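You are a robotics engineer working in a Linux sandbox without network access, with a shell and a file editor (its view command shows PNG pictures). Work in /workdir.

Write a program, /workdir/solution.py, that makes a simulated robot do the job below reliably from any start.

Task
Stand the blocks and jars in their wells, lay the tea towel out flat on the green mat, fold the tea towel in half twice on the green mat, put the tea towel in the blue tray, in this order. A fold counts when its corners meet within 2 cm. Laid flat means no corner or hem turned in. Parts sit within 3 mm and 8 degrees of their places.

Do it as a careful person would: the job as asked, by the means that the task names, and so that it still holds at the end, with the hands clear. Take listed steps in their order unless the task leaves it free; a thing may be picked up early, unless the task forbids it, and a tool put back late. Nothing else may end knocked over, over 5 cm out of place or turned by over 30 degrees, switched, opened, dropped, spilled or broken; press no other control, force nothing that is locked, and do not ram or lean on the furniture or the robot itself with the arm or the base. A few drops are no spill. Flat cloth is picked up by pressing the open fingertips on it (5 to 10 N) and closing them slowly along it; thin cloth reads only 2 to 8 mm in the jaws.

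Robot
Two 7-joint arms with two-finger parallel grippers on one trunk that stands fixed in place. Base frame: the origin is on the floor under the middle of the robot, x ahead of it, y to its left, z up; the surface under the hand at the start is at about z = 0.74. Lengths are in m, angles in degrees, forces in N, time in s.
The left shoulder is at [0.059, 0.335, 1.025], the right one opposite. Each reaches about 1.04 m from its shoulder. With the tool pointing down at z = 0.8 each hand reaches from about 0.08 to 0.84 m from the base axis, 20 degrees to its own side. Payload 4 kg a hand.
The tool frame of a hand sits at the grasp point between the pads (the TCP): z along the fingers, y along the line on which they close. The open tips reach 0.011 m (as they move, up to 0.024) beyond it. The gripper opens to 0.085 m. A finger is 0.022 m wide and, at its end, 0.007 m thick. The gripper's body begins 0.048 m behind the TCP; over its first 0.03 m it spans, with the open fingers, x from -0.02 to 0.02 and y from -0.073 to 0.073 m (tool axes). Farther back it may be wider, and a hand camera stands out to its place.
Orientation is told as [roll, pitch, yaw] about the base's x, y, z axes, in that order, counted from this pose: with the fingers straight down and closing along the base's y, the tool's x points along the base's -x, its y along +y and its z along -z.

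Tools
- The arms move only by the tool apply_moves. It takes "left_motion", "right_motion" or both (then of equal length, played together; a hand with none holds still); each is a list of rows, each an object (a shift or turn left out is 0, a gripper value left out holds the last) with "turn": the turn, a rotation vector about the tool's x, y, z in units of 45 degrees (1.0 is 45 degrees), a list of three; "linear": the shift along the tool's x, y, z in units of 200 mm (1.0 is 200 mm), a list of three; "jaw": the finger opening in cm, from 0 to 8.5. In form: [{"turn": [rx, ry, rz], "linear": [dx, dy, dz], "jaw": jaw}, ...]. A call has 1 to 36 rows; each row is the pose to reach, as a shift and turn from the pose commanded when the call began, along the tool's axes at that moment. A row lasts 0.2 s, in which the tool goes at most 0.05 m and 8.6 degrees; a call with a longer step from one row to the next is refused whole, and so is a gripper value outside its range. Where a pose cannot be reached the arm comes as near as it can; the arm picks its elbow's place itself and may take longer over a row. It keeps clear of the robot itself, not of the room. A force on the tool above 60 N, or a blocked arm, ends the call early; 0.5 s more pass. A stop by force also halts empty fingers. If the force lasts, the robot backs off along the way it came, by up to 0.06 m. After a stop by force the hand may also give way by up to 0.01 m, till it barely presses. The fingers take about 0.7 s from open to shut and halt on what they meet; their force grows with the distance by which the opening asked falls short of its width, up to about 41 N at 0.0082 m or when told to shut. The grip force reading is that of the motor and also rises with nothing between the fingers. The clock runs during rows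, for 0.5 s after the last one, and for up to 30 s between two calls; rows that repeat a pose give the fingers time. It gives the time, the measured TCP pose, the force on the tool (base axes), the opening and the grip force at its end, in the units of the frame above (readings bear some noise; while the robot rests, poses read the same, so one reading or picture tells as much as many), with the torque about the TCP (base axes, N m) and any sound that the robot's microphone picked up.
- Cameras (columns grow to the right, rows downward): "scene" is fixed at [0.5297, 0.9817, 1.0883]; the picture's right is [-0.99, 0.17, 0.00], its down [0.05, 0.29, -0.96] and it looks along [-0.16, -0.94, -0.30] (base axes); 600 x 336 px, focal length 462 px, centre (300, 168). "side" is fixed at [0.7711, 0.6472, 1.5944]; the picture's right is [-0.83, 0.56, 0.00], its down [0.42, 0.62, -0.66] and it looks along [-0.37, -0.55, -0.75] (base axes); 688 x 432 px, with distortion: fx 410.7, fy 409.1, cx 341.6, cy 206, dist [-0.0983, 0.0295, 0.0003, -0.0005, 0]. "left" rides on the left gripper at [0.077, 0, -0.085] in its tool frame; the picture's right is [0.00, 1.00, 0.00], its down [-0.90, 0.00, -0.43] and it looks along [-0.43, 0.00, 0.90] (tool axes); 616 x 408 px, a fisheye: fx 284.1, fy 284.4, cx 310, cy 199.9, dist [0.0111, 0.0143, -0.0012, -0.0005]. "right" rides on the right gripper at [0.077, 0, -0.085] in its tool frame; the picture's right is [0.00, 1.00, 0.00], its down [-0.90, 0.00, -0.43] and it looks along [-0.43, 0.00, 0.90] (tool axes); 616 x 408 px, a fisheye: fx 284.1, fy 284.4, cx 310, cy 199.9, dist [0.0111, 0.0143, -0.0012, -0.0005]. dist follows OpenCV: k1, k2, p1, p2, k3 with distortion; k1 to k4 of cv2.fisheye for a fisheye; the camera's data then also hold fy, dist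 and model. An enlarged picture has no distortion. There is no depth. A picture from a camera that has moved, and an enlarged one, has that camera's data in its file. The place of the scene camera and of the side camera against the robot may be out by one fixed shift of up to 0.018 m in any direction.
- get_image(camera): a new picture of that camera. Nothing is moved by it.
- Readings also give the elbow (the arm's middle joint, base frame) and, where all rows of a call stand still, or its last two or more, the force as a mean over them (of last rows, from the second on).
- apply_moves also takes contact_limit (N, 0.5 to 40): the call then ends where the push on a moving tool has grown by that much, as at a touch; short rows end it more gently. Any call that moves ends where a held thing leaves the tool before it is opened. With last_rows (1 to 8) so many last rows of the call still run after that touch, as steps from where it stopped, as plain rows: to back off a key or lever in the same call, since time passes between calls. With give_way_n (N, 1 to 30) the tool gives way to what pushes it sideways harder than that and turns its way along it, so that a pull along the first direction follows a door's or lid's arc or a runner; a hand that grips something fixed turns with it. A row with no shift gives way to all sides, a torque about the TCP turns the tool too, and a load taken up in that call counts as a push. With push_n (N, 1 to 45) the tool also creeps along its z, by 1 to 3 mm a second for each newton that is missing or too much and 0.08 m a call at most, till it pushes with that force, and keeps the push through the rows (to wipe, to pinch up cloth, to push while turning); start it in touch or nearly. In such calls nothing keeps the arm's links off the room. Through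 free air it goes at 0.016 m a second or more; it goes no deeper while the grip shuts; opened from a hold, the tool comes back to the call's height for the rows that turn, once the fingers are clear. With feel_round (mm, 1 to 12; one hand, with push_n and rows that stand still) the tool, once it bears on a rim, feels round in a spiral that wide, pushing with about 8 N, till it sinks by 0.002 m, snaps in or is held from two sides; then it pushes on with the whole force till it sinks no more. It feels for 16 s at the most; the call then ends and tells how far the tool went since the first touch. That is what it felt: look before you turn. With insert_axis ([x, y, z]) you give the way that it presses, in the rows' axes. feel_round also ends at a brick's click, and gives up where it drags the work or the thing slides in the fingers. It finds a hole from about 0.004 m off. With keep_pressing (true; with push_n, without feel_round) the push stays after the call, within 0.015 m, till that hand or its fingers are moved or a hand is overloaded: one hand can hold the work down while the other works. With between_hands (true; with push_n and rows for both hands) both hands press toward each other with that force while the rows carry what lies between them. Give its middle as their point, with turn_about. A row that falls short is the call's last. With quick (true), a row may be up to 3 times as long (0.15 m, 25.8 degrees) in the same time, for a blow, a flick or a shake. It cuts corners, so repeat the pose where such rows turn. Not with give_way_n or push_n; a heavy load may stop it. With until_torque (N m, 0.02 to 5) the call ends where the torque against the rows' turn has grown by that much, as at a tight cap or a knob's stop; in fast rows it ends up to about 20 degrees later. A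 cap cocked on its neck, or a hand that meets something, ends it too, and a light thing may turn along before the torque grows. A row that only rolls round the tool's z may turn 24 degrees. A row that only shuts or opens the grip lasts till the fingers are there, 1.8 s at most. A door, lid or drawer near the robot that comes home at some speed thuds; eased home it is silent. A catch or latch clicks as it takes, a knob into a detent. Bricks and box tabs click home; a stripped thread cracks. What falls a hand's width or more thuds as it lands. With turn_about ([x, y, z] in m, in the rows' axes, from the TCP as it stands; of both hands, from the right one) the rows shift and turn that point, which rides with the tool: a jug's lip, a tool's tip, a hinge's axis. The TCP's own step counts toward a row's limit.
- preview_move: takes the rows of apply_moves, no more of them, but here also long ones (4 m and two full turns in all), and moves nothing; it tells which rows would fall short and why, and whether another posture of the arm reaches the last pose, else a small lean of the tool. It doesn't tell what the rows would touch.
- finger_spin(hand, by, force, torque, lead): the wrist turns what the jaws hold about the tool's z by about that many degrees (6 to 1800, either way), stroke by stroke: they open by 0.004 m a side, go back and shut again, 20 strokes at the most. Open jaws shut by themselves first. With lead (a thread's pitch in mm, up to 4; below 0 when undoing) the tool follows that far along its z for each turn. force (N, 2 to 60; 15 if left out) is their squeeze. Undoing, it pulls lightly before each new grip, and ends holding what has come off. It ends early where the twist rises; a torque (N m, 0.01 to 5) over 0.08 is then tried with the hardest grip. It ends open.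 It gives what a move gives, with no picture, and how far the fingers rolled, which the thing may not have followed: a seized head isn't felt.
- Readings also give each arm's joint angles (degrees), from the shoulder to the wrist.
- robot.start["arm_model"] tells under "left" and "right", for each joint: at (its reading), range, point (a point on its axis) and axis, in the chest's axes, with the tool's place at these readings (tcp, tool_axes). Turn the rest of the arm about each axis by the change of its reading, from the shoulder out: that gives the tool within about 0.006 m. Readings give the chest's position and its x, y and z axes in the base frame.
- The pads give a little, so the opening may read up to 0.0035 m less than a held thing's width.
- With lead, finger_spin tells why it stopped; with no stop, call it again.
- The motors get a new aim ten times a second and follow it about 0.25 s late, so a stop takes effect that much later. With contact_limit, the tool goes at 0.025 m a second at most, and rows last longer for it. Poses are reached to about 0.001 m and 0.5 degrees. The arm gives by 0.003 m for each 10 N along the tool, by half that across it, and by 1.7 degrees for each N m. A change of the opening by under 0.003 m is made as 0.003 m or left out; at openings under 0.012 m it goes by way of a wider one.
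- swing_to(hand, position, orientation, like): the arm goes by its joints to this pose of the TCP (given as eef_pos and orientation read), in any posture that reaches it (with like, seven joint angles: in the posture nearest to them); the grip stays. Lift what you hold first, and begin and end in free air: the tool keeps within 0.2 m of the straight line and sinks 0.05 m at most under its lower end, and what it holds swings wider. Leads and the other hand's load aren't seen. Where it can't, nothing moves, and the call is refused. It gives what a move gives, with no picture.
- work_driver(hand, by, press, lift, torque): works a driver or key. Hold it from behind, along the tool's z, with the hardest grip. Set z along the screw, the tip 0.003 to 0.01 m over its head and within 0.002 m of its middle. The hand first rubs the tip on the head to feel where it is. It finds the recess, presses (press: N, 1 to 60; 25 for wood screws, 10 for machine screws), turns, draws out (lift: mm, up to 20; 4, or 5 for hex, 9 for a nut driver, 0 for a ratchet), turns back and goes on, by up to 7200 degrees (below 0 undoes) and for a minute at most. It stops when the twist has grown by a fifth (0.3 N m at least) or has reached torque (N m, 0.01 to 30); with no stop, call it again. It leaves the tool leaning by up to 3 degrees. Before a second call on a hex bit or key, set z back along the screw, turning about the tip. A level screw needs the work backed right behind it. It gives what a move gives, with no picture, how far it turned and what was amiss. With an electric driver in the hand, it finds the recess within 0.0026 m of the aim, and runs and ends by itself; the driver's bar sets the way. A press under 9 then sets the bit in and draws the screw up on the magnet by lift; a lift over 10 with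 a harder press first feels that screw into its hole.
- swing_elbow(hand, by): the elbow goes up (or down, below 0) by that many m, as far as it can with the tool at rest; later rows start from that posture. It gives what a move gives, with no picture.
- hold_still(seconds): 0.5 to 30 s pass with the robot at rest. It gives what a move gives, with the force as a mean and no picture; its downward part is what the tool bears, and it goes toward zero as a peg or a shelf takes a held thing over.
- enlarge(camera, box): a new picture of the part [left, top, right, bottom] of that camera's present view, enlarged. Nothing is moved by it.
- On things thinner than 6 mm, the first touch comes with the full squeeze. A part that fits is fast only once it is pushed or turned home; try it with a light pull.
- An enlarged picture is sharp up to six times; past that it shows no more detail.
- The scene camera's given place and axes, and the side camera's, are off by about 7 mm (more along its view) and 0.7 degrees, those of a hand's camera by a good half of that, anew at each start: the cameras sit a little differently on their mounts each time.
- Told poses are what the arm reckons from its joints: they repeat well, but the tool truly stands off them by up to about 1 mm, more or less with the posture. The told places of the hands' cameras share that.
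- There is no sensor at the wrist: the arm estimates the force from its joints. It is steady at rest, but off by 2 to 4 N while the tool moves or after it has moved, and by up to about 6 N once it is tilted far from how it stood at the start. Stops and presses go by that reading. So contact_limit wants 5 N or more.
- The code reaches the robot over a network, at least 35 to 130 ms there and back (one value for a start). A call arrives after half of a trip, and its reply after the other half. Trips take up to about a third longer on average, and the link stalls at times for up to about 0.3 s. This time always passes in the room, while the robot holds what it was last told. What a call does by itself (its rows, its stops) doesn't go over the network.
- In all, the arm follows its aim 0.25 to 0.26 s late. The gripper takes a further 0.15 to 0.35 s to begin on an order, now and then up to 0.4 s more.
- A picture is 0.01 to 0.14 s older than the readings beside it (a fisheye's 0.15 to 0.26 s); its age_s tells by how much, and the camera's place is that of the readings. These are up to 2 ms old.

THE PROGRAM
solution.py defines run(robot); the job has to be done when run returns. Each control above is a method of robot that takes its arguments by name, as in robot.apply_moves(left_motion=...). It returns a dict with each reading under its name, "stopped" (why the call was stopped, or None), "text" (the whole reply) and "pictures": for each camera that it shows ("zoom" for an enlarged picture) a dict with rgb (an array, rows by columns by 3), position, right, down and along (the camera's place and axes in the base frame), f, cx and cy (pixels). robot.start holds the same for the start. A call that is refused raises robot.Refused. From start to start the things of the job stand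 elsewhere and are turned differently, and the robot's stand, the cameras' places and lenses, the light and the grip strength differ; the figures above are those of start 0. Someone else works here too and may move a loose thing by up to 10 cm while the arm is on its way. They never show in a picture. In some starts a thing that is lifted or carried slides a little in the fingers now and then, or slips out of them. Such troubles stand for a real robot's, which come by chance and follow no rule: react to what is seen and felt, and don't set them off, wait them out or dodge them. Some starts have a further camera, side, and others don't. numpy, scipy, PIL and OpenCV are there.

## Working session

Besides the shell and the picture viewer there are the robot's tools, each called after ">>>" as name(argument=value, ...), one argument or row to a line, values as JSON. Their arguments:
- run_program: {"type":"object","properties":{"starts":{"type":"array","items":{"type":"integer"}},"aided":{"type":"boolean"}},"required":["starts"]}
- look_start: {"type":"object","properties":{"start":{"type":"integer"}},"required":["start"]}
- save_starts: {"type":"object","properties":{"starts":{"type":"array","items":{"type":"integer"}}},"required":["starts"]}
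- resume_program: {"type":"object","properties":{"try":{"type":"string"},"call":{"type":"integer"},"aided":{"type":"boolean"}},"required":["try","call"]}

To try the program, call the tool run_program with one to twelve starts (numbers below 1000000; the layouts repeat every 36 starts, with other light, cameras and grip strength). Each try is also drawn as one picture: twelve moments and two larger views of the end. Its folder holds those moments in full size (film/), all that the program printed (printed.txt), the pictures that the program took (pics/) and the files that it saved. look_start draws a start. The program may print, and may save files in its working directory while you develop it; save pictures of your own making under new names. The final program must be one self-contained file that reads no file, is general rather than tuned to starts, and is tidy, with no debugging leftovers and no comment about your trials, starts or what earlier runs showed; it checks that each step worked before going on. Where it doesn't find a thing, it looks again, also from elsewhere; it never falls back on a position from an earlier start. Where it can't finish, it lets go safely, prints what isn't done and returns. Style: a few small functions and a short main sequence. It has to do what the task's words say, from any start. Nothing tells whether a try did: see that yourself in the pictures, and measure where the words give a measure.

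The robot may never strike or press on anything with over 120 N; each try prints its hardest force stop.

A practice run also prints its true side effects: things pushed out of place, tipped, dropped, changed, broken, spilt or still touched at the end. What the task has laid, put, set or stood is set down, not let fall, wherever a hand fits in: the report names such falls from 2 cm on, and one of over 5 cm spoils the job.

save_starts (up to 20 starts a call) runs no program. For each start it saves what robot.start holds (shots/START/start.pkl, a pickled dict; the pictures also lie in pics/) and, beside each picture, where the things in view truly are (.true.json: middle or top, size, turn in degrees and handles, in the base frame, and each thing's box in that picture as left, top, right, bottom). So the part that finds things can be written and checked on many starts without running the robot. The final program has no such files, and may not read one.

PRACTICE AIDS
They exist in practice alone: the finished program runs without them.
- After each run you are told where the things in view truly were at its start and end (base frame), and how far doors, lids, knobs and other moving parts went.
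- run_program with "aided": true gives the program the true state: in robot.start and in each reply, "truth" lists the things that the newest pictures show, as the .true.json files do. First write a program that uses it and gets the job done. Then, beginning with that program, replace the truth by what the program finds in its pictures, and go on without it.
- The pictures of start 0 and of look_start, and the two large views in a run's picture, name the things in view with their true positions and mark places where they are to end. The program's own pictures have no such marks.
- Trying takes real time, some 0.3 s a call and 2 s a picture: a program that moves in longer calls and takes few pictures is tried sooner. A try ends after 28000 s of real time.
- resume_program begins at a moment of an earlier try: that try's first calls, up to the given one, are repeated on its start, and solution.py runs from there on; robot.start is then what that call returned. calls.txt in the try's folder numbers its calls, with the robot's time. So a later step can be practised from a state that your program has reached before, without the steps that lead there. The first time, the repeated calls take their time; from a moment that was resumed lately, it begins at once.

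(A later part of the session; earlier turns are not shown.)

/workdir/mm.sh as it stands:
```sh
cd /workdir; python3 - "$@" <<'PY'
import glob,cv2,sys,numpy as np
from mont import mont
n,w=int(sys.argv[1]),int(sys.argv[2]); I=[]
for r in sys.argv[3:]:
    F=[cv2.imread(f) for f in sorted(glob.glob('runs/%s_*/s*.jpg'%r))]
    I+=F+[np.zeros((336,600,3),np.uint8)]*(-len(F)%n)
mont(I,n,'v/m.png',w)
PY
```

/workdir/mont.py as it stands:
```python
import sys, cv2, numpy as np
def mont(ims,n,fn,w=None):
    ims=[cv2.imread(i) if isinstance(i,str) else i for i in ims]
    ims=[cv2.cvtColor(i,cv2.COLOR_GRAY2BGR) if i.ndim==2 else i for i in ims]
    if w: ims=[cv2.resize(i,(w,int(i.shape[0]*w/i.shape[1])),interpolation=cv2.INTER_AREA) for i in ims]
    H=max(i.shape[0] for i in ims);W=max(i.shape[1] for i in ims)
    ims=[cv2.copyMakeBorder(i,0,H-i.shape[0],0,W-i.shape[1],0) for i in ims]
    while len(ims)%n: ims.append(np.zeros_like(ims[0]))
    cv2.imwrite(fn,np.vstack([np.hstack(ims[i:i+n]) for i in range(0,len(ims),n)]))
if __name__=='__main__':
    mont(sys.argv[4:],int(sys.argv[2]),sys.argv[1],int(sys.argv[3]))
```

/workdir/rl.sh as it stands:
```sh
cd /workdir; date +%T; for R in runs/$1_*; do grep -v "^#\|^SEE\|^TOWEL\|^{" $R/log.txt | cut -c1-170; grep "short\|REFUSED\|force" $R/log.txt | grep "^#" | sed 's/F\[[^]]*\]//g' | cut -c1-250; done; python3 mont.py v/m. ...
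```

>>> resume_program(
  try="047_start115",
  call=157,
  aided=true,
)

```text
start 115: the program ran to its end; ended at 396 s after 37 calls; force stops 0; side effects: none; picture: runs/051_start115/film.png
truly, at the start (base frame, m): round printing block middle [0.457, 0.418, 0.769], turned -142.0 degrees; square printing block middle [0.378, 0.557, 0.769], turned -70.0 degrees; oblong printing block middle [0.473, 0.495, 0.769], turned -82.0 degrees; three-sided printing block middle [0.396, 0.446, 0.769], turned 175.0 degrees; six-sided printing block middle [0.463, 0.557, 0.769], turned -78.0 degrees; ink jar middle [0.362, 0.375, 0.752], turned 0.0 degrees; ink jar middle [0.391, 0.494, 0.77], turned -126.0 degrees; tea towel middle [0.542, 0.165, 0.76], its own corners [[0.561, 0.021, 0.741], [0.602, 0.188, 0.741], [0.487, 0.256, 0.741], [0.476, 0.145, 0.741]], 26% lying open; green mat top [0.503, 0.12, 0.74], turned -90.0 degrees; linen tray top [0.437, -0.308, 0.744], turned -90.0 degrees; printing set board middle [0.513, 0.495, 0.748], turned -90.0 degrees; printing block holder middle [0.598, 0.495, 0.758], turned -90.0 degrees
truly, at the end (base frame, m): round printing block middle [0.457, 0.419, 0.769], turned -142.0 degrees; square printing block middle [0.378, 0.558, 0.769], turned -70.0 degrees; oblong printing block middle [0.473, 0.496, 0.769], turned -82.0 degrees; three-sided printing block middle [0.396, 0.447, 0.769], turned 175.0 degrees; six-sided printing block middle [0.463, 0.558, 0.769], turned -78.0 degrees; ink jar middle [0.36, 0.381, 0.752], turned 0.0 degrees; ink jar middle [0.391, 0.495, 0.77], turned -126.0 degrees; tea towel middle [0.429, -0.312, 0.748], its own corners [[0.374, -0.195, 0.749], [0.373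, -0.193, 0.747], [0.374, -0.194, 0.746], [0.381, -0.199, 0.745]], 26% lying open; green mat top [0.503, 0.12, 0.74], turned -90.0 degrees; linen tray top [0.436, -0.308, 0.744], turned -90.0 degrees; printing set board middle [0.513, 0.496, 0.748], turned -90.0 degrees; printing block holder middle [0.598, 0.496, 0.758], turned -90.0 degrees; blue tray middle [0.436, -0.308, 0.755], turned -90.0 degrees
```

>>> resume_program(
  try="047_start115",
  call=157,
  aided=true,
)

```text
start 115: the program ran to its end; ended at 395 s after 38 calls; force stops 0; side effects: none; picture: runs/052_start115/film.png
truly, at the start (base frame, m): round printing block middle [0.457, 0.418, 0.769], turned -142.0 degrees; square printing block middle [0.378, 0.557, 0.769], turned -70.0 degrees; oblong printing block middle [0.473, 0.495, 0.769], turned -82.0 degrees; three-sided printing block middle [0.396, 0.446, 0.769], turned 175.0 degrees; six-sided printing block middle [0.463, 0.557, 0.769], turned -78.0 degrees; ink jar middle [0.362, 0.375, 0.752], turned 0.0 degrees; ink jar middle [0.391, 0.494, 0.77], turned -126.0 degrees; tea towel middle [0.542, 0.165, 0.76], its own corners [[0.561, 0.021, 0.741], [0.602, 0.188, 0.741], [0.487, 0.256, 0.741], [0.476, 0.145, 0.741]], 26% lying open; green mat top [0.503, 0.12, 0.74], turned -90.0 degrees; linen tray top [0.437, -0.308, 0.744], turned -90.0 degrees; printing set board middle [0.513, 0.495, 0.748], turned -90.0 degrees; printing block holder middle [0.598, 0.495, 0.758], turned -90.0 degrees
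truly, at the end (base frame, m): round printing block middle [0.457, 0.419, 0.769], turned -142.0 degrees; square printing block middle [0.378, 0.558, 0.769], turned -70.0 degrees; oblong printing block middle [0.473, 0.496, 0.769], turned -82.0 degrees; three-sided printing block middle [0.396, 0.447, 0.769], turned 175.0 degrees; six-sided printing block middle [0.463, 0.558, 0.769], turned -78.0 degrees; ink jar middle [0.36, 0.381, 0.752], turned 0.0 degrees; ink jar middle [0.391, 0.495, 0.77], turned -126.0 degrees; tea towel middle [0.423, -0.311, 0.749], its own corners [[0.373, -0.192, 0.748], [0.369, -0.191, 0.747], [0.371, -0.193, 0.745], [0.396, -0.206, 0.745]], 26% lying open; green mat top [0.503, 0.12, 0.74], turned -90.0 degrees; linen tray top [0.436, -0.308, 0.744], turned -90.0 degrees; printing set board middle [0.513, 0.496, 0.748], turned -90.0 degrees; printing block holder middle [0.598, 0.496, 0.758], turned -90.0 degrees; blue tray middle [0.436, -0.308, 0.755], turned -90.0 degrees
```

```bash
cd /workdir && bash rl.sh 051; bash rl.sh 052; bash mm.sh 5 340 051 052
```

```text
02:11:37
REL start [[5 -2 13] [-1 2 12] [-5 4 2] [0 -3 0]] at [339, 170] spread 16 w 85.1 60.3
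REL pinched [[-1 0 27] [0 3 11] [1 2 9] [1 -4 4]] at [402, 167] spread 23 w 7.8 6.7
behind left 77 0 0.0078
behind right 77 0 0.0067
REL hang [[-1 -1 184] [0 3 169] [0 2 166] [2 -5 161]] at [437, 169] spread 24 w 7.8 6.7
TRAY [0.4351, -0.3065] -0.2894 0.2114 0.2818
REL down [[0 -1 35] [0 3 19] [0 2 16] [1 -5 11]] at [425, -200] spread 24 w 7.8 6.7
REL off [[0 0 12] [-3 2 6] [2 1 5] [0 -3 4]] at [391, -199] spread 9 w 80.3 80.3
REL ironed [[-2 0 8] [-2 2 6] [-2 1 5] [6 -4 4]] at [376, -195] spread 10 w 78.1 78.4
shape [3.2438, 7.4175] [7.0, 7.0, 8.0, 10.0] 1.0094
02:11:37
REL start [[5 -2 13] [-1 2 12] [-5 4 2] [0 -3 0]] at [339, 170] spread 16 w 85.1 60.3
REL pinched [[-2 -2 44] [1 1 15] [2 4 7] [0 -4 1]] at [399, 168] spread 43 w 11.1 7.0
behind left 77 0 0.0111
behind right 77 0 0.007
REL hang [[-3 0 202] [1 2 172] [3 3 166] [0 -5 155]] at [435, 168] spread 47 w 11.1 7.0
TRAY [0.4367, -0.3069] -0.4244 0.2121 0.2807
REL down [[-2 0 53] [0 3 23] [2 2 14] [0 -6 6]] at [420, -200] spread 47 w 11.1 7.0
REL off [[-8 0 13] [-7 3 5] [-4 1 4] [20 -4 4]] at [384, -202] spread 30 w 80.3 79.9
REL ironed [[-4 4 7] [-8 4 6] [-6 2 4] [19 -10 4]] at [377, -196] spread 31 w 78.4 78.8
shape [3.3844, 5.62] [10.0, 8.0, 6.0, 8.0] 0.9952
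```

View /workdir/v/m.png

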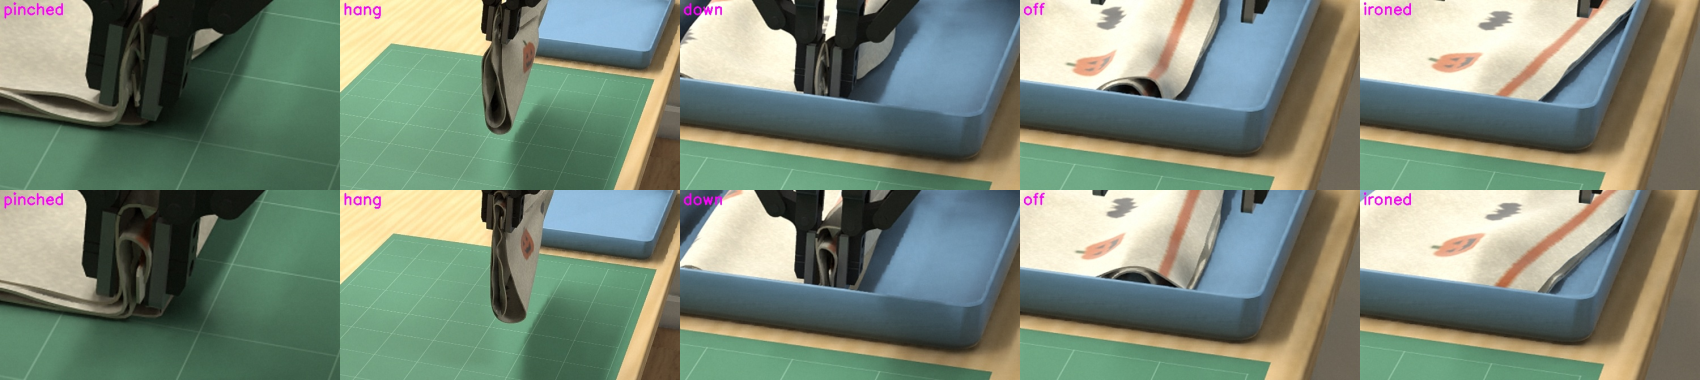

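```bash
cd /workdir && sed -n '/== PARTS/,$p' runs/044_start273/log.txt | grep -v "^TOWEL" | sed 's/F\[[^]]*\]//g' | cut -c1-260 | sed -n 1,42p
```

```text
== PARTS
# 224 swing_to 5s 526.8 l [0.4498 0.5497 0.9703] [-0.2 0.3 179.9]  w0.0847 g0 e[0.2 0.41 1.41]  
# 225 swing_to 2s 528.9 r [0.5463 -0.229 1.0559] [0.1 0.0 -179.9]  w0.0851 g0 e[0.24 -0.3 1.4]  
# 226 enlarge 1s    
TRAY [0.5332, -0.1995] -0.5509 0.2142 0.2789
# 227 swing_to 3s 531.5 r [0.45 -0.4003 0.9701] [0.0 0.1 -179.9]  w0.0851 g0 e[0.18 -0.36 1.43]  
# 228 swing_to 3s 534.6 l [0.6032 0.1701 1.0476] [-0.2 0.2 179.8]  w0.0847 g0 e[0.3 0.27 1.36]  
# 229 enlarge 1s    
SEE 229 area 0.23 tips [0.17, -0.2, 0.51, -0.17, -0.84, -0.03, 1.0] motifs 3 hems [] 
# 230 swing_to 4s 537.9 l [0.4497 0.5502 0.9702] [-0.1 0.3 179.8]  w0.0847 g0 e[0.2 0.41 1.41]  
# 231 swing_to 7s 544.1 r [0.7426 0.0967 0.9004] [-19.6 39.0 128.0]  w0.0851 g0 e[0.31 -0.02 1.17]  
# 232 mv 2s 545.1 r [0.7433 0.0966 0.8264] [-19.0 39.3 128.1]  w0.0485 g0 e[0.32 -0.02 1.13]  
# 233 mv 2s 546.4 r [0.7421 0.0949 0.8054] [-11.3 38.0 131.2]  w0.0485 g0 e[0.36 -0.03 1.04]  ['right hand out of reach, approached as far as the arm can: row 2 (row 2: joint 4 at its end (1 is at the shoulder); short by 0.014 m and 5.0 degrees)']
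# 234 mv 2s 547.5 r [0.7409 0.0947 0.8039] [-11.1 37.9 131.2]  w0.0485 g0 e[0.36 -0.03 1.04]  ['right hand out of reach, approached as far as the arm can: row 1 (row 1: joint 4 at its end (1 is at the shoulder); short by 0.013 m and 5.0 degrees)']
TROUBLE the arm did not arrive (fell short)
# 235 mv 2s 549.3 l [0.4501 0.55 0.9702] [-0.2 0.2 179.8]  w0.0352 g0 e[0.2 0.41 1.41]  
# 236 mv 1s 550.7 r [0.7409 0.0946 0.8039] [-11.1 37.9 131.2]  w0.0352 g0 e[0.35 -0.03 1.05]  
# 237 mv 2s 552.2 r [0.7409 0.0948 0.8992] [-18.8 39.0 128.7]  w0.0352 g0 e[0.31 -0.03 1.17]  
# 238 swing_to 8s 558.3 r [0.45 -0.3999 0.9701] [0.1 -0.2 179.9]  w0.0352 g0 e[0.18 -0.36 1.43]  
== mishap
# 239 swing_to 4s 561.5 l [0.6034 0.1705 1.0477] [-0.2 0.2 179.8]  w0.0352 g0 e[0.3 0.27 1.36]  
# 240 mv 2s 562.8 l [0.6031 0.1709 1.0483] [0.2 -0.2 -179.8]  w0.0851 g0 e[0.3 0.27 1.36]  
# 241 enlarge 1s    
SEE 241 area 0.23 tips [1.01, 0.06, -0.24, 0.51, -0.17, -0.73, -0.08] motifs 3 hems [] 
# 242 swing_to 5s 566.2 l [0.45 0.55 0.97] [0.2 -0.1 -179.8]  w0.0851 g0 e[0.2 0.41 1.41]  
# 243 swing_to 9s 572.4 r [0.7423 0.096 0.8994] [-19.3 39.3 128.0]  w0.0352 g0 e[0.31 -0.03 1.17]  
# 244 mv 2s 573.9 r [0.7429 0.0967 0.8265] [-19.2 38.9 128.0]  w0.0485 g0 e[0.32 -0.02 1.14]  
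# 245 mv 2s 575.4 r [0.742 0.0958 0.8056] [-11.2 37.8 131.5]  w0.0485 g0 e[0.36 -0.03 1.04]  ['right hand out of reach, approached as far as the arm can: row 2 (row 2: joint 4 at its end (1 is at the shoulder); short by 0.013 m and 4.0 degrees)']
# 246 mv 2s 576.8 r [0.7404 0.0952 0.8037] [-10.9 37.8 131.5]  w0.0485 g0 e[0.35 -0.03 1.05]  ['right hand out of reach, approached as far as the arm can: row 1 (row 1: joint 4 at its end (1 is at the shoulder); short by 0.013 m and 4.0 degrees)']
TROUBLE the arm did not arrive (fell short)
# 247 mv 2s 578.5 l [0.4502 0.5499 0.97] [0.2 -0.2 -179.8]  w0.0348 g0 e[0.2 0.41 1.41]  
# 248 mv 2s 579.9 r [0.7405 0.0951 0.8036] [-11.1 37.8 131.5]  w0.0352 g0 e[0.35 -0.03 1.06]  
# 249 mv 2s 581.2 r [0.74 0.0956 0.8996] [-18.7 38.9 128.9]  w0.0352 g0 e[0.31 -0.02 1.17]  
# 250 swing_to 7s 587.3 r [0.4494 -0.3996 0.9697] [0.1 0.0 -179.9]  w0.0352 g0 e[0.18 -0.35 1.43]  
== mishap
# 251 swing_to 4s 590.5 l [0.6033 0.1701 1.0478] [0.2 -0.3 -179.8]  w0.0348 g0 e[0.31 0.27 1.36]  
# 252 mv 2s 592.1 l [0.6033 0.1709 1.0479] [-0.2 0.3 179.7]  w0.0851 g0 e[0.3 0.27 1.36]  
# 253 enlarge 1s    
SEE 253 area 0.23 tips [1.01, 0.18, -0.34, 0.51, -0.18, -0.83, -0.01] motifs 4 hems [] 
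# 254 swing_to 4s 595.4 l [0.4496 0.5498 0.9707] [-0.1 0.2 180.0]  w0.0851 g0 e[0.2 0.41 1.41]  
# 255 swing_to 8s 601.6 r [0.7424 0.0962 0.9003] [-19.7 39.4 127.9]  w0.0352 g0 e[0.31 -0.02 1.17]  
# 256 mv 2s 603.1 r [0.7424 0.0972 0.8253] [-18.7 38.8 128.4]  w0.0485 g0 e[0.32 -0.02 1.14]  
```

```bash
cd /workdir && sed -n '/== FLAT/,$p' runs/044_start274/log.txt | cut -c1-300 | head -20; grep -E "^(SEE|== |TROUBLE)" runs/044_start292/log.txt | cut -c1-130; python3 mont.py v/m.png 6 280 $(ls runs/044_start292/t[0-9]*.jpg | head -18)
```

```text
== FLAT
# 321 swing_to 7s 746.0 l [0.7418 0.0257 0.8996] [0.3 28.7 -178.8] F[1.0 1.2 0.2] w0.0851 g0 e[0.33 0.15 1.29]  
# 322 mv 1s 747.0 l [0.7421 0.0237 0.8261] [-0.2 28.9 -179.1] F[1.0 0.4 0.3] w0.0484 g0 e[0.35 0.13 1.26]  
# 323 swing_to 7s 751.9 r [0.4554 0.0205 0.8997] [0.3 28.8 -179.1] F[-1.0 1.5 -2.0] w0.0403 g0 e[0.14 -0.13 1.39]  
# 324 mv 3s 753.4 r [0.4541 0.0194 0.8258] [-0.2 28.8 -178.9] F[-3.0 1.9 -1.4] w0.0484 g0 e[0.15 -0.08 1.35]  
# 325 mv 1s 754.5 l [0.7421 0.0241 0.7758] [-0.1 29.1 -179.5] F[1.8 1.3 -0.1] w0.0484 g0 e[0.36 0.12 1.23] | r [0.4549 0.0205 0.7749] [-0.1 28.7 -179.3] F[-3.1 1.5 -2.1] w0.0484 g0 e[0.15 -0.04 1.32]  
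# 326 mv 6s 755.7 l [0.7416 0.025 0.7662] [-0.2 28.7 -179.0] F[1.5 0.3 3.3] w0.0484 g0 e[0.36 0.12 1.23] | r [0.4552 0.0207 0.7662] [-0.1 28.8 -179.4] F[-2.3 0.6 0.5] w0.0484 g0 e[0.16 -0.03 1.31]  
# 327 mv 61s 763.9 l [0.7457 0.024 0.7688] [0.3 28.9 -178.8] F[0.5 0.6 9.4] w0.0056 g4 e[0.37 0.12 1.23] | r [0.4566 0.0221 0.7691] [-0.2 29.3 -178.8] F[-1.4 1.5 6.4] w0.0000 g23 e[0.15 -0.03 1.31]  
TROUBLE the right hand has no cloth
# 328 mv 20s 766.6 r [0.4569 0.0223 0.7692] [-0.1 29.4 -178.8] F[-2.3 1.3 -2.6] w0.0347 g0 e[0.15 -0.03 1.31]  
# 329 mv 6s 768.0 r [0.4571 0.0207 0.8951] [0.1 28.8 -179.0] F[-3.2 1.9 -2.4] w0.0347 g0 e[0.14 -0.13 1.39]  
# 330 swing_to 14s 772.9 r [0.4497 -0.4001 0.97] [0.0 0.0 179.9] F[-0.7 1.4 -0.5] w0.0347 g0 e[0.18 -0.36 1.43]  
# 331 mv 6s 774.9 l [0.7453 0.0242 0.769] [0.4 29.0 -178.7] F[2.0 0.3 -0.6] w0.0353 g0 e[0.36 0.12 1.23]  
# 332 mv 2s 776.0 l [0.7439 0.0247 0.8204] [0.2 28.5 -178.9] F[1.1 0.4 -1.2] w0.0353 g0 e[0.35 0.14 1.26]  
inish(); log('== DONE')
                     ~~~~~~~~~~~~~~~~~~~~~~~~~~~~~~~^^
  File "solution.py", line 1745, in finish
    towel = self.fold_across(towel)
  File "solution.py", line 1645, in fold_across
    self.pinch(pinches)
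== PARTS
SEE 231 area 0.23 tips [0.51, -0.29, 0.5, -0.02, -0.54, -0.04] motifs 4 hems [] 
SEE 242 area 0.32 tips [0.0, 0.23, 0.45, 0.2] motifs 3 hems [] cut
== pull
SEE 262 area 0.45 tips [1.06, 0.05, -0.23, 1.15, 1.1] motifs 8 hems [] 
SEE 274 area 0.30 tips [-0.38, -0.43, 1.0, 1.0] motifs 1 hems [] cut
SEE 290 area 0.44 tips [0.03, 1.0, -0.45, 0.34, -0.25, 0.03] motifs 5 hems [] cut
== pull
SEE 296 area 0.27 tips [-1.1, 1.0, -0.59] motifs 3 hems [] cut
SEE 298 area 0.44 tips [1.0, 0.12, 0.21, 0.47] motifs 5 hems [] 
SEE 310 area 0.39 tips [-0.4, -0.45, -0.34, -1.25] motifs 4 hems [] cut
SEE 326 area 0.50 tips [-1.1, -2.03, 1.07, 1.15, -0.05, -0.03, 0.0] motifs 6 hems [] cut
== pull
SEE 344 area 0.89 tips [0.77, 1.02, 1.0, 0.7] motifs 12 hems [] 
== lay
SEE 364 area 0.91 tips [0.93, 1.15, 1.0, 1.08] motifs 12 hems [] 
== lay
SEE 384 area 0.91 tips [1.0, 0.85, 1.0, 1.1] motifs 13 hems [] 
== lay
SEE 404 area 0.90 tips [0.58, 1.14, 1.0, 0.96] motifs 12 hems [] 
SEE 416 area 0.24 tips [0.07, -0.38, -0.98, -0.21] motifs 3 hems [] cut
SEE 432 area 0.54 tips [1.15, -0.81, -0.45, -0.59, 0.27, 0.15, -0.44] motifs 6 hems [] cut
== pull
SEE 450 area 0.98 tips [1.15, 0.89, 1.12, 1.1] motifs 15 hems [(8, 445), (13, 435)] 
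== slide
SEE 464 area 0.97 tips [1.15, 0.82, 1.0, 1.15] motifs 15 hems [(21, 432), (14, 451)] 
== slide
SEE 478 area 0.98 tips [1.15, 1.15, 1.15, 1.15] motifs 15 hems [(11, 449), (8, 455)] 
== slide
TROUBLE the towel does not lie flat
```

View /workdir/v/m.png

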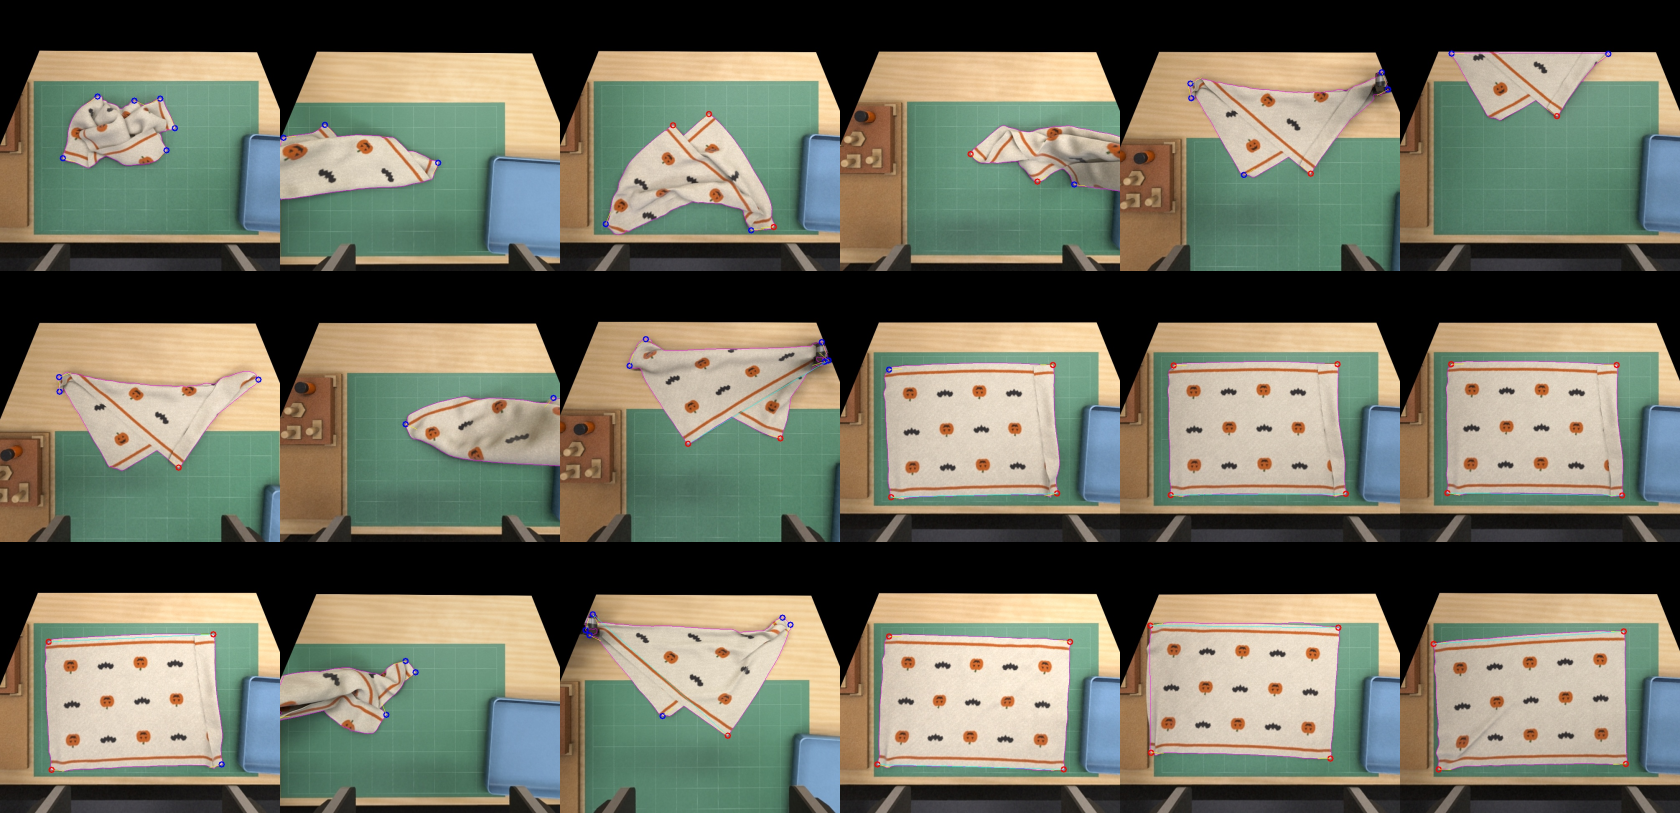

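```bash
cd /workdir && sed -n '1,/== PARTS/p' runs/044_start281/log.txt | grep -v "^#" | grep -n "" | grep -i -B7 -A6 "TROUBLE" | cut -c1-170 | head -50; grep -B5 -A4 "left the tool" runs/044_start281/log.txt | sed 's/F\[[^]]*\]//g' | cut -c1-220 | head -24
```

```text
45:hover 162 squar tilt 19 sc 0.46 | squar tilt 20 d [-1.0, -0.2, 0.1] yaw 1.6
46:holder [0.403, 0.2404, 0.0003] -0.054 0.3489
47:held 167 squar tilt 0 sc 0.00 | squar tilt 2 d [-0.6, 0.2, 0.5] yaw -1.2
48:lowered [-0.1813, -0.0615, -0.2797] [-0.7, -1.6, 0.1]
49:loose 182 ink j tilt 77 sc 0.42 | ink j tilt 90 d [0.2, -12.7, 4.3] yaw 0.9
50:PLAN ink jar 30 (-90, [0.0, 57.0]) (-266, [-1.0, 20.0])
51:hover 185 ink j tilt 77 sc 0.31 | ink j tilt 90 d [-0.6, -13.6, 4.3] yaw -0.1
52:TROUBLE the arm did not arrive (stopped in row 11 (left hand): the held thing left the tool; the commanded pose is now the measured one)
53:outline 0.5663
54:WELL oblong block 0.5012 0.2463 0.232
55:WELL square block 0.4861 0.2667 0.1889
56:WELL round block 0.4511 0.2366 0.2036
57:WELL six-sided block 0.4697 0.2138 0.197
58:WELL three-sided block 0.4695 0.3102 0.3068
# 185 enlarge 1s    
hover 185 ink j tilt 77 sc 0.31 | ink j tilt 90 d [-0.6, -13.6, 4.3] yaw -0.1
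# 186 mv 1s 440.1 l [0.4293 0.5685 0.7794] [0.8 57.4 -89.5]  w0.0403 g0 e[0.38 0.11 1.18]  
# 187 mv 2s 441.8 l [0.4295 0.5907 0.7661] [-0.2 57.6 -90.4]  w0.0403 g0 e[0.4 0.11 1.16]  
# 188 mv 2s 443.2 l [0.4295 0.5907 0.7661] [-0.2 57.6 -90.4]  w0.0239 g37 e[0.4 0.11 1.16]  
# 189 mv 5s 446.0 l [0.4939 0.5586 0.865] [-37.9 32.9 -145.0]  w0.0000 g27 e[0.34 0.25 1.33] stopped in row 11 (left hand): the held thing left the tool; the comma 
# 190 mv 1s 446.7 l [0.4941 0.5588 0.8662] [-37.7 33.0 -144.9]  w0.0000 g26 e[0.34 0.25 1.33]  
# 191 mv 2s 448.3 l [0.4941 0.5588 0.8663] [-37.7 33.0 -144.9]  w0.0399 g0 e[0.34 0.25 1.33]  
# 192 mv 1s 449.2 l [0.4943 0.5357 0.8859] [-37.7 33.0 -144.9]  w0.0399 g0 e[0.32 0.24 1.34]  
TROUBLE the arm did not arrive (stopped in row 11 (left hand): the held thing left the tool; the commanded pose is now the measured one)
# 193 mv 1s 450.0 l [0.4938 0.5361 0.8996] [-37.7 33.0 -144.8]  w0.0399 g0 e[0.31 0.25 1.35]  
# 194 swing_to 4s 453.2 l [0.6474 0.5078 0.9161] [0.1 0.0 -90.0]  w0.0399 g0 e[0.36 0.43 1.31]  
# 195 mv 2s 454.6 l [0.6479 0.5078 0.9157] [0.1 0.0 -90.0]  w0.0853 g0 e[0.36 0.42 1.31]  
# 196 enlarge 1s    
```

```bash
cd /workdir && sed -n '1,/== PARTS/p' runs/044_start287/log.txt | grep -E "three|TROUBLE|none|WELL|FAILED|left the" | cut -c1-200 | head -50
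```

```text
survey 44 three tilt 4 sc 0.41 | three tilt 0 d [-0.3, 1.2, 2.7] yaw -0.1
# 120 mv 3s 296.6 l [0.4096 0.4568 0.8644] [-0.1 -0.6 -158.5] F[-1.5 -0.8 -1.8] w0.0000 g22 e[0.22 0.39 1.41] stopped in row 8 (left hand): the held thing left the tool; the comman 
TROUBLE the arm did not arrive (stopped in row 8 (left hand): the held thing left the tool; the commanded pose is now the measured one)
loose 180 three tilt 1 sc 0.46 | three tilt 0 d [-0.4, 0.3, 0.5] yaw -0.2
PLAN three-sided block 30 (-159, [-9.0, -4.0]) (-196, [-10.0, 3.0])
hover 183 three tilt 0 sc 0.53 | three tilt 0 d [-0.7, -0.2, 0.0] yaw -0.4
held 188 three tilt 0 sc 0.00 | three tilt 1 d [-0.6, 0.6, 0.2] yaw -0.5
WELL oblong block 0.5435 0.2466 0.2308
WELL square block 0.5575 0.2916 0.1925
WELL round block 0.5122 0.2353 0.2
WELL six-sided block 0.5207 0.275 0.1829
WELL three-sided block 0.1557 0.1358 0.0821
WELL ink jar 0.5818 0.3648 0.3469
WELL ink jar 0.0929 0.0389 -0.0141
WELL oblong block 0.5162 0.196 0.173
WELL square block 0.5225 0.2434 0.1674
WELL round block 0.4541 0.2162 0.1937
WELL six-sided block 0.4923 0.2601 0.1889
WELL three-sided block 0.1421 0.1043 0.0604
WELL ink jar 0.5137 0.3771 0.3555
WELL ink jar 0.5324 0.3552 0.321
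survey 262 three tilt 28 sc 0.26 | round tilt 0 d [-16.9, 19.8, 15.6] yaw -11.4
none 268 nothing
TROUBLE a part is not where it was seen
WELL oblong block 0.5092 0.217 0.1881
WELL square block 0.5238 0.2721 0.1722
WELL round block 0.4709 0.2189 0.1945
WELL six-sided block 0.505 0.2841 0.2056
WELL three-sided block 0.1783 0.1198 0.0878
WELL ink jar 0.5279 0.3675 0.3501
WELL ink jar 0.5327 0.3513 0.3335
survey 282 three tilt 28 sc 0.27 | round tilt 0 d [-14.8, 20.1, 14.2] yaw -11.5
none 288 nothing
TROUBLE a part is not where it was seen
WELL oblong block 0.5218 0.2121 0.1831
WELL square block 0.5316 0.2923 0.1781
WELL round block 0.456 0.2408 0.2085
WELL six-sided block 0.5076 0.3161 0.219
WELL three-sided block 0.1168 0.1086 0.1133
WELL ink jar 0.5608 0.3901 0.3562
WELL ink jar 0.5493 0.3605 0.3418
PARTS FAILED not in a well: three-sided block
```

```bash
cd /workdir && sed -n '1,/== PARTS/p' runs/044_start287/log.txt | grep -A22 "^held 188" | sed 's/e\[[^]]*\]//' | cut -c1-190; grep -B12 "^# 120 mv" runs/044_start287/log.txt | grep -v "^#" | cut -c1-150; ls runs/044_start287/p2[0-9]*.jpg runs/044_start281/p18*.jpg; python3 - <<'EOF'
import cv2,numpy as np,glob
from mont import mont
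a=cv2.imread('runs/044_start281/p182_loose.jpg'); b=cv2.imread(sorted(glob.glob('runs/044_start287/p2*wells.jpg'))[-1])
mont([a,b],1,'v/m.png',1400)
EOF
```

```text
held 188 three tilt 0 sc 0.00 | three tilt 1 d [-0.6, 0.6, 0.2] yaw -0.5
# 189 mv 2s 441.7 l [0.4954 0.489 0.8199] [-0.2 -10.5 164.7] F[-1.7 -0.5 -0.4] w0.0155 g28   
# 190 mv 4s 444.7 l [0.4963 0.4883 0.8102] [-0.2 -10.4 164.7] F[-3.1 -1.6 0.2] w0.0155 g28  stopped in row 12 (left hand): the force on the tool changed by as muc 
lowered [0.1754, -0.2491, 9.9363] [-3.1, -1.6, 0.2]
# 191 mv 2s 445.9 l [0.496 0.4896 0.814] [0.1 -10.2 164.6] F[-2.3 -0.8 -2.4] w0.0155 g27   
# 192 mv 4s 448.0 l [0.4967 0.4884 0.8096] [0.1 -10.1 164.6] F[-0.6 -0.3 -2.0] w0.0155 g28  stopped in row 7 (left hand): the force on the tool changed by as much 
lowered [-0.2606, -0.4289, 9.3227] [-0.6, -0.3, -2.0]
# 193 mv 2s 449.3 l [0.4948 0.4898 0.8131] [0.2 -10.8 164.6] F[0.7 -0.4 -2.1] w0.0155 g28   
# 194 mv 4s 451.4 l [0.4958 0.4888 0.8095] [-0.2 -10.4 164.6] F[0.6 1.2 -0.8] w0.0155 g27  stopped in row 8 (left hand): the force on the tool changed by as much 
lowered [0.6775, 0.2543, 9.2363] [0.6, 1.2, -0.8]
# 195 mv 2s 452.6 l [0.4951 0.49 0.8135] [-0.2 -10.4 164.6] F[-0.9 0.9 -3.0] w0.0155 g27   
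# 196 mv 3s 454.9 l [0.4966 0.4892 0.8088] [0.2 -10.0 164.6] F[-1.8 -0.7 -2.6] w0.0155 g28  stopped in row 8 (left hand): the force on the tool changed by as much 
lowered [0.6934, -0.7233, 8.5187] [-1.8, -0.7, -2.6]
# 197 mv 2s 456.0 l [0.495 0.4879 0.8127] [-0.2 -10.4 164.7] F[-1.6 -1.5 -1.8] w0.0155 g27   
# 198 mv 3s 458.0 l [0.4958 0.4875 0.8092] [-0.2 -10.4 164.7] F[-0.9 -1.2 -0.3] w0.0155 g28  stopped in row 7 (left hand): the force on the tool changed by as much 
lowered [-0.3246, -0.0491, 8.9363] [-0.9, -1.2, -0.3]
# 199 mv 2s 459.1 l [0.4963 0.4902 0.8136] [0.2 -10.7 164.2] F[-0.7 -2.5 -1.3] w0.0155 g28   
# 200 mv 4s 461.1 l [0.4964 0.4899 0.8091] [0.2 -10.4 164.4] F[1.2 -3.0 0.3] w0.0155 g28  stopped in row 7 (left hand): the force on the tool changed by as much 
lowered [-0.5085, 0.3588, 8.833] [1.2, -3.0, 0.3]
# 201 mv 2s 462.3 l [0.4953 0.488 0.8123] [0.2 -10.4 164.4] F[-0.1 -3.1 -0.3] w0.0155 g27   
# 202 mv 3s 464.5 l [0.4962 0.4878 0.8088] [-0.1 -10.0 164.5] F[1.5 -2.4 -0.6] w0.0155 g28  stopped in row 8 (left hand): the force on the tool changed by as much 
lowered [1.0638, -0.1916, 8.5209] [1.5, -2.4, -0.6]
# 203 mv 2s 465.7 l [0.4949 0.4889 0.8123] [-0.1 -10.8 165.0] F[-0.1 -1.5 -1.1] w0.0155 g28   
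loose 113 ink j tilt 1 sc 0.57 | ink j tilt 0 d [-0.7, -0.1, 0.2] yaw -9.4
PLAN ink jar 30 (-150, [-0.0, 0.0]) (-171, [-0.0, -0.0])
hover 116 ink j tilt 0 sc 0.54 | ink j tilt 0 d [-0.5, -0.5, -0.1] yaw -9.5
runs/044_start281/p182_loose.jpg
runs/044_start281/p185_hover.jpg
runs/044_start287/p219_wells.jpg
runs/044_start287/p227_survey.jpg
runs/044_start287/p233_loose.jpg
runs/044_start287/p236_hover.jpg
runs/044_start287/p241_held.jpg
runs/044_start287/p254_wells.jpg
runs/044_start287/p262_survey.jpg
runs/044_start287/p268_none.jpg
runs/044_start287/p274_wells.jpg
runs/044_start287/p282_survey.jpg
runs/044_start287/p288_none.jpg
runs/044_start287/p294_wells.jpg
```

View /workdir/v/m.png

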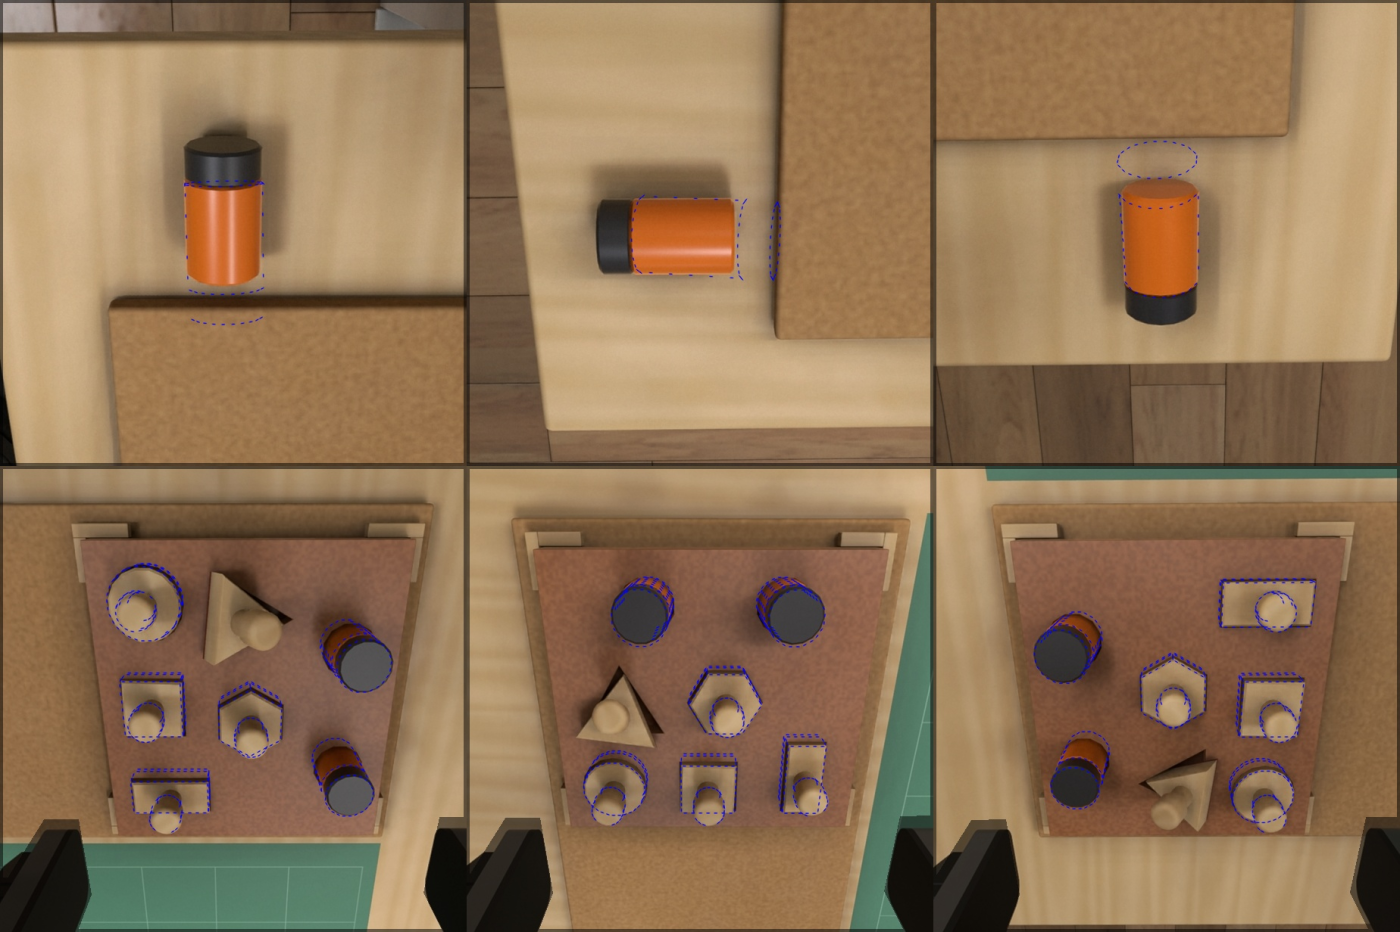

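```bash
cd /workdir && sed -n 140,325p src/seeing.py
```

```text
WELLS = [(kind, well) for kind in KINDS for well in kind.wells]


def well_rim(kind, well):
    both = wall_normals(kind.foot) + np.roll(wall_normals(kind.foot), 1, axis=0)
    return kind.foot + well + 2 * PLAY * both / (both ** 2).sum(1, keepdims=True)


def holder_model(wells):
    """The holder with these wells empty, on its board between the board's corner stops, on the table."""
    solids = [prism(oblong(*HOLDER_SIZE), -1, 0), prism(oblong(*HOLDER_SIZE + 0.018), -1, -0.01),
              prism(oblong(*BOARD_SIZE) + BOARD_OFFSET, -1, BOARD_TOP - HOLDER_TOP),
              prism(oblong(3, 3), -1, TABLE_Z - HOLDER_TOP)]
    return Model(solids, rim_edges(oblong(*HOLDER_SIZE), 0, 1, 0.008),
                 *(rim_edges(well_rim(kind, well)[::-1], 0, 1) for kind, well in wells))


@dataclass
class Thing:
    """A part, or the holder, as it stands: `place` is the middle of a part's foot or of the holder's top."""
    model: Model
    axes: np.ndarray
    place: np.ndarray
    kind: Kind = None

    @property
    def tilt(self):
        return np.degrees(np.arccos(np.clip(self.axes[2, 2], -1, 1)))

    @property
    def middle(self):
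        return self.point(0.015 * UP)

    def point(self, local):
        return self.place + np.asarray(local) @ self.axes.T

    def local(self, points):
        return (points - self.place) @ self.axes

    def gap_to(self, points):
        """About how far the points lie outside it."""
        local = self.local(points)
        return np.min([(local @ faces[:, :3].T - faces[:, 3]).max(-1) for faces in self.model.solids], axis=0)

    def score(self, views):
        return self.model.support(views, self.axes[None], self.place[None], 0.0003)[0]

    def changes(self, amounts, frame):
        """Axes and places after shifts and turns along the frame's axes; the turns are about a block's head."""
        axes, pivot = turn(amounts[..., 3:] @ frame.T) @ self.axes, UP * HEAD_HEIGHT * (self.kind is not None)
        return axes, self.point(pivot) + amounts[..., :3] @ frame.T - axes @ pivot

    def searched(self, views, leeway, frame=np.eye(3)):
        """The pose, within about the leeway of three shifts and three turns, that the views bear out best."""
        random, best = np.random.default_rng(0), np.zeros((1, 6))
        for spread, blur in ((1.0, 0.0015), (0.5, 0.001), (0.25, 0.0006)):
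            trials = np.vstack([best, best[random.integers(len(best), size=300)] + random.normal(size=(300, 6)) * spread])
            scores = self.model.support(views, *self.changes(trials * leeway, frame), blur)
            best = trials[np.argsort(0.005 * (trials ** 2).sum(1) - scores)[:8]]
        return Thing(self.model, *self.changes(best[0] * leeway, frame), self.kind)

    def fitted(self, views, leeway, frame=np.eye(3), reaches=(0.003, 0.002, 0.001, 0.001)):
        """The pose nearby, within the leeway of three shifts and three turns, at which the edges fit the views best."""
        leeway, change = np.array(leeway), np.zeros(6)
        for reach in reaches:
            misfits = self.model.misfits(views, *self.changes(change, frame), reach)
            change = least_squares(lambda change: np.concatenate([misfits(*self.changes(change, frame)), change / leeway]),
                                   change, x_scale=np.minimum(leeway, [0.001] * 3 + [0.05] * 3), max_nfev=8).x
        return Thing(self.model, *self.changes(change, frame), self.kind)


LOOSE = (0.004, 0.004, 0.004, 0.3, 0.3, 0.3)
SNUG = (0.001, 0.001, 0.0005, 0.01, 0.01, 0.03)
SLIDING = (0.004, 0.004, 0.00002, 0.0002, 0.0002, 0.3)


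def holder_in(view, middle):
    """The holder, found by its reddish top and the pattern of its wells, or None."""
    top = TopView(view, middle, (0.6, 0.6), HOLDER_TOP)
    red, blue = tints(cv2.GaussianBlur(top.rgb, (0, 0), 1.5))
    labels, _ = ndimage.label(opened((red > 0.65) & (red < 1.1) & (red + blue > 0.55), 5))
    options = []
    for patch in (labels == label for label in 1 + np.flatnonzero(np.bincount(labels.ravel())[1:] > 5000)):
        middle, size, angle = cv2.minAreaRect(np.float32(top.place(outline(patch)) * 1000))
        options += [Thing(holder_model(WELLS), about_z(angle + quarter), at(np.array(middle) / 1000, HOLDER_TOP))
                    .searched([view], (0.006, 0.006, 0, 0, 0, 0.04)).fitted([view], SLIDING)
                    for quarter in range(0, 360, 90) if max(size) < 230]
    holder = max(options, key=lambda option: option.score([view]), default=None)
    return holder if holder and holder.score([view]) > 0.3 else None


def peaks_in(values, grid, apart, count):
    """The grid points of the highest values that lie some way apart."""
    values, grid = values.ravel().copy(), grid.reshape(-1, 3)
    for _ in range(count):
        best = grid[np.argmax(values)]
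        yield best, values.max()
        values[np.linalg.norm(grid - best, axis=1) < apart] = -np.inf


def orange_in(view):
    red, blue = tints(view.rgb)
    return np.float32(red - blue > 1.2)


def seeds(views, middle, size):
    """Likely places of the blocks' heads, which look round from all sides, and of the jars' orange bodies."""
    sides = [np.arange(-side / 2, side / 2, 0.002) for side in size]
    grid = np.stack(np.meshgrid(*sides, np.arange(0.007, 0.064, 0.004)), -1) + at(middle, TABLE_Z)
    roundness, colour, count = np.zeros((3,) + grid.shape[:-1])
    for view in views:
        pixels, radius = view.project(grid), HEAD_RADIUS * view.pixels_at(grid)
        shown, radii = sample(view.clear, pixels), np.geomspace(*np.percentile(radius, [2, 98]), 5)
        nearest = np.abs(radius[..., None] - radii).argmin(-1)
        for i, ring in enumerate(radii):
            roundness += shown * (nearest == i) * sample(view.rings(ring), pixels)
        colour += shown * sample(cv2.GaussianBlur(orange_in(view), (0, 0), 0.7 * radii[2]), pixels)
        count += shown
    count = np.maximum(count, 0.7 * len(views))
    many = round(40 * size[0])
    return list(peaks_in(roundness / count, grid, 0.015, many)), list(peaks_in(colour / count, grid, 0.03, many // 3))


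def trial_turns(period):
    """Turns that cover the ways in which a part with this period may stand or lie."""
    leans = [tilt * direction(way) for tilt in (0, 12, 24, 36, 50, 65, 78, 90, 102)
             for way in np.linspace(0, 360, max(1, round(28 * np.sin(np.radians(tilt)))), endpoint=False)]
    spins = np.array([about_z(spin) for spin in (np.arange(0, period, 12) if period > 30 else [0])])
    return np.concatenate([leaning(lean) @ spins for lean in leans])


def gaps_below(points, holder):
    """How far each set of points floats over what lies beneath it; in a well it may lie lower."""
    over_wells = (np.abs(holder.local(points.mean(-2))[..., :2]) < HOLDER_SIZE / 2).all(-1)
    gaps = holder.gap_to(points).min(-1)
    return np.clip(0, gaps, gaps + WELL_DEPTH * over_wells)


def best_pose(kind, seed, views, holder):
    """The pose of a part of this kind, with its head or its body near the seed, that the views bear out best."""
    random, pivot = np.random.default_rng(0), UP * (0.016 if kind.is_jar else HEAD_HEIGHT)
    turns = trial_turns(kind.period)
    middles = np.tile(seed, (len(turns), 1))
    for spread, keep, brood in ((1.0, 12, 20), (0.6, 6, 25), (0.3, 3, 30), (0.0, 1, 1)):
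        gaps = gaps_below((kind.model.points[::3] - pivot) @ turns.transpose(0, 2, 1) + middles[:, None], holder)
        if kind.is_jar and spread == 1:
            middles, gaps = middles - gaps[:, None] * UP, 0 * gaps
        near = np.argsort(np.abs(gaps))[:max(40, (np.abs(gaps) < 0.006).sum())]
        turns, middles = turns[near], middles[near]
        scores = kind.model.support(views, turns, middles - turns @ pivot, 0.0006 + 0.0009 * spread)
        best = np.repeat(np.argsort(15 * np.abs(gaps[near]) - scores)[:keep], brood)
        noise = random.normal(size=(len(best), 6)) * spread * (np.arange(len(best)) % brood > 0)[:, None]
        turns, middles = turn(0.09 * noise[:, :3]) @ turns[best], middles[best] + 0.0015 * noise[:, 3:]
    part = Thing(kind.model, turns[0], middles[0] - turns[0] @ pivot, kind)
    return (lid_end_up(part, views) if kind.is_jar else part).fitted(views, LOOSE, reaches=(0.002, 0.001))


def end_for_end(jar):
    return replace(jar, axes=jar.axes @ FINGERS_DOWN, place=jar.point(JAR_HEIGHT * UP))


def lid_end_up(jar, views):
    """The jar, turned end for end if its orange shows at the wrong end."""
    wrong = 0.0
    for view, end in product(views, (1, -1)):
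        sight = unit(jar.local(view.origin))
        aside, cap = at(unit(sight[:2]), 0), JAR_HEIGHT * UP * (end > 0)
        orange = sample(orange_in(view), view.project(jar.point([cap, cap - 0.004 * end * UP + JAR_RADIUS * aside])))
        wrong += end * (orange - 0.4) @ [max(end * sight[2], 0), sight @ aside]
    return end_for_end(jar) if wrong > 0 else jar


def parts_in(views, holder, middle, size, kinds, known, expected=()):
    """The parts of the given kinds (one may be listed twice) that the views show in a region, besides the known ones."""
    heads, bodies = ([seed for seed, strength in found if strength > least
                      and all(part.gap_to(seed) > 0.004 for part in known)]
                     for found, least in zip(seeds(views, middle, size), (0.08, 0.25)))
    found = [best_pose(kind, seed, views, holder) for kind in {kind.name: kind for kind in kinds}.values()
             for seed in (bodies if kind.is_jar else heads)] + [part.fitted(views, LOOSE) for part in expected]
    parts, wanted = [], [kind.name for kind in kinds]
    for part in sorted(found, key=lambda part: -part.score(views)):
        free = all(np.linalg.norm(part.middle - other.middle) > 0.018 for other in parts + known)
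        if part.kind.name in wanted and free and part.score(views) > 0.22:
            wanted.remove(part.kind.name)
            parts.append(part)
    return parts
```

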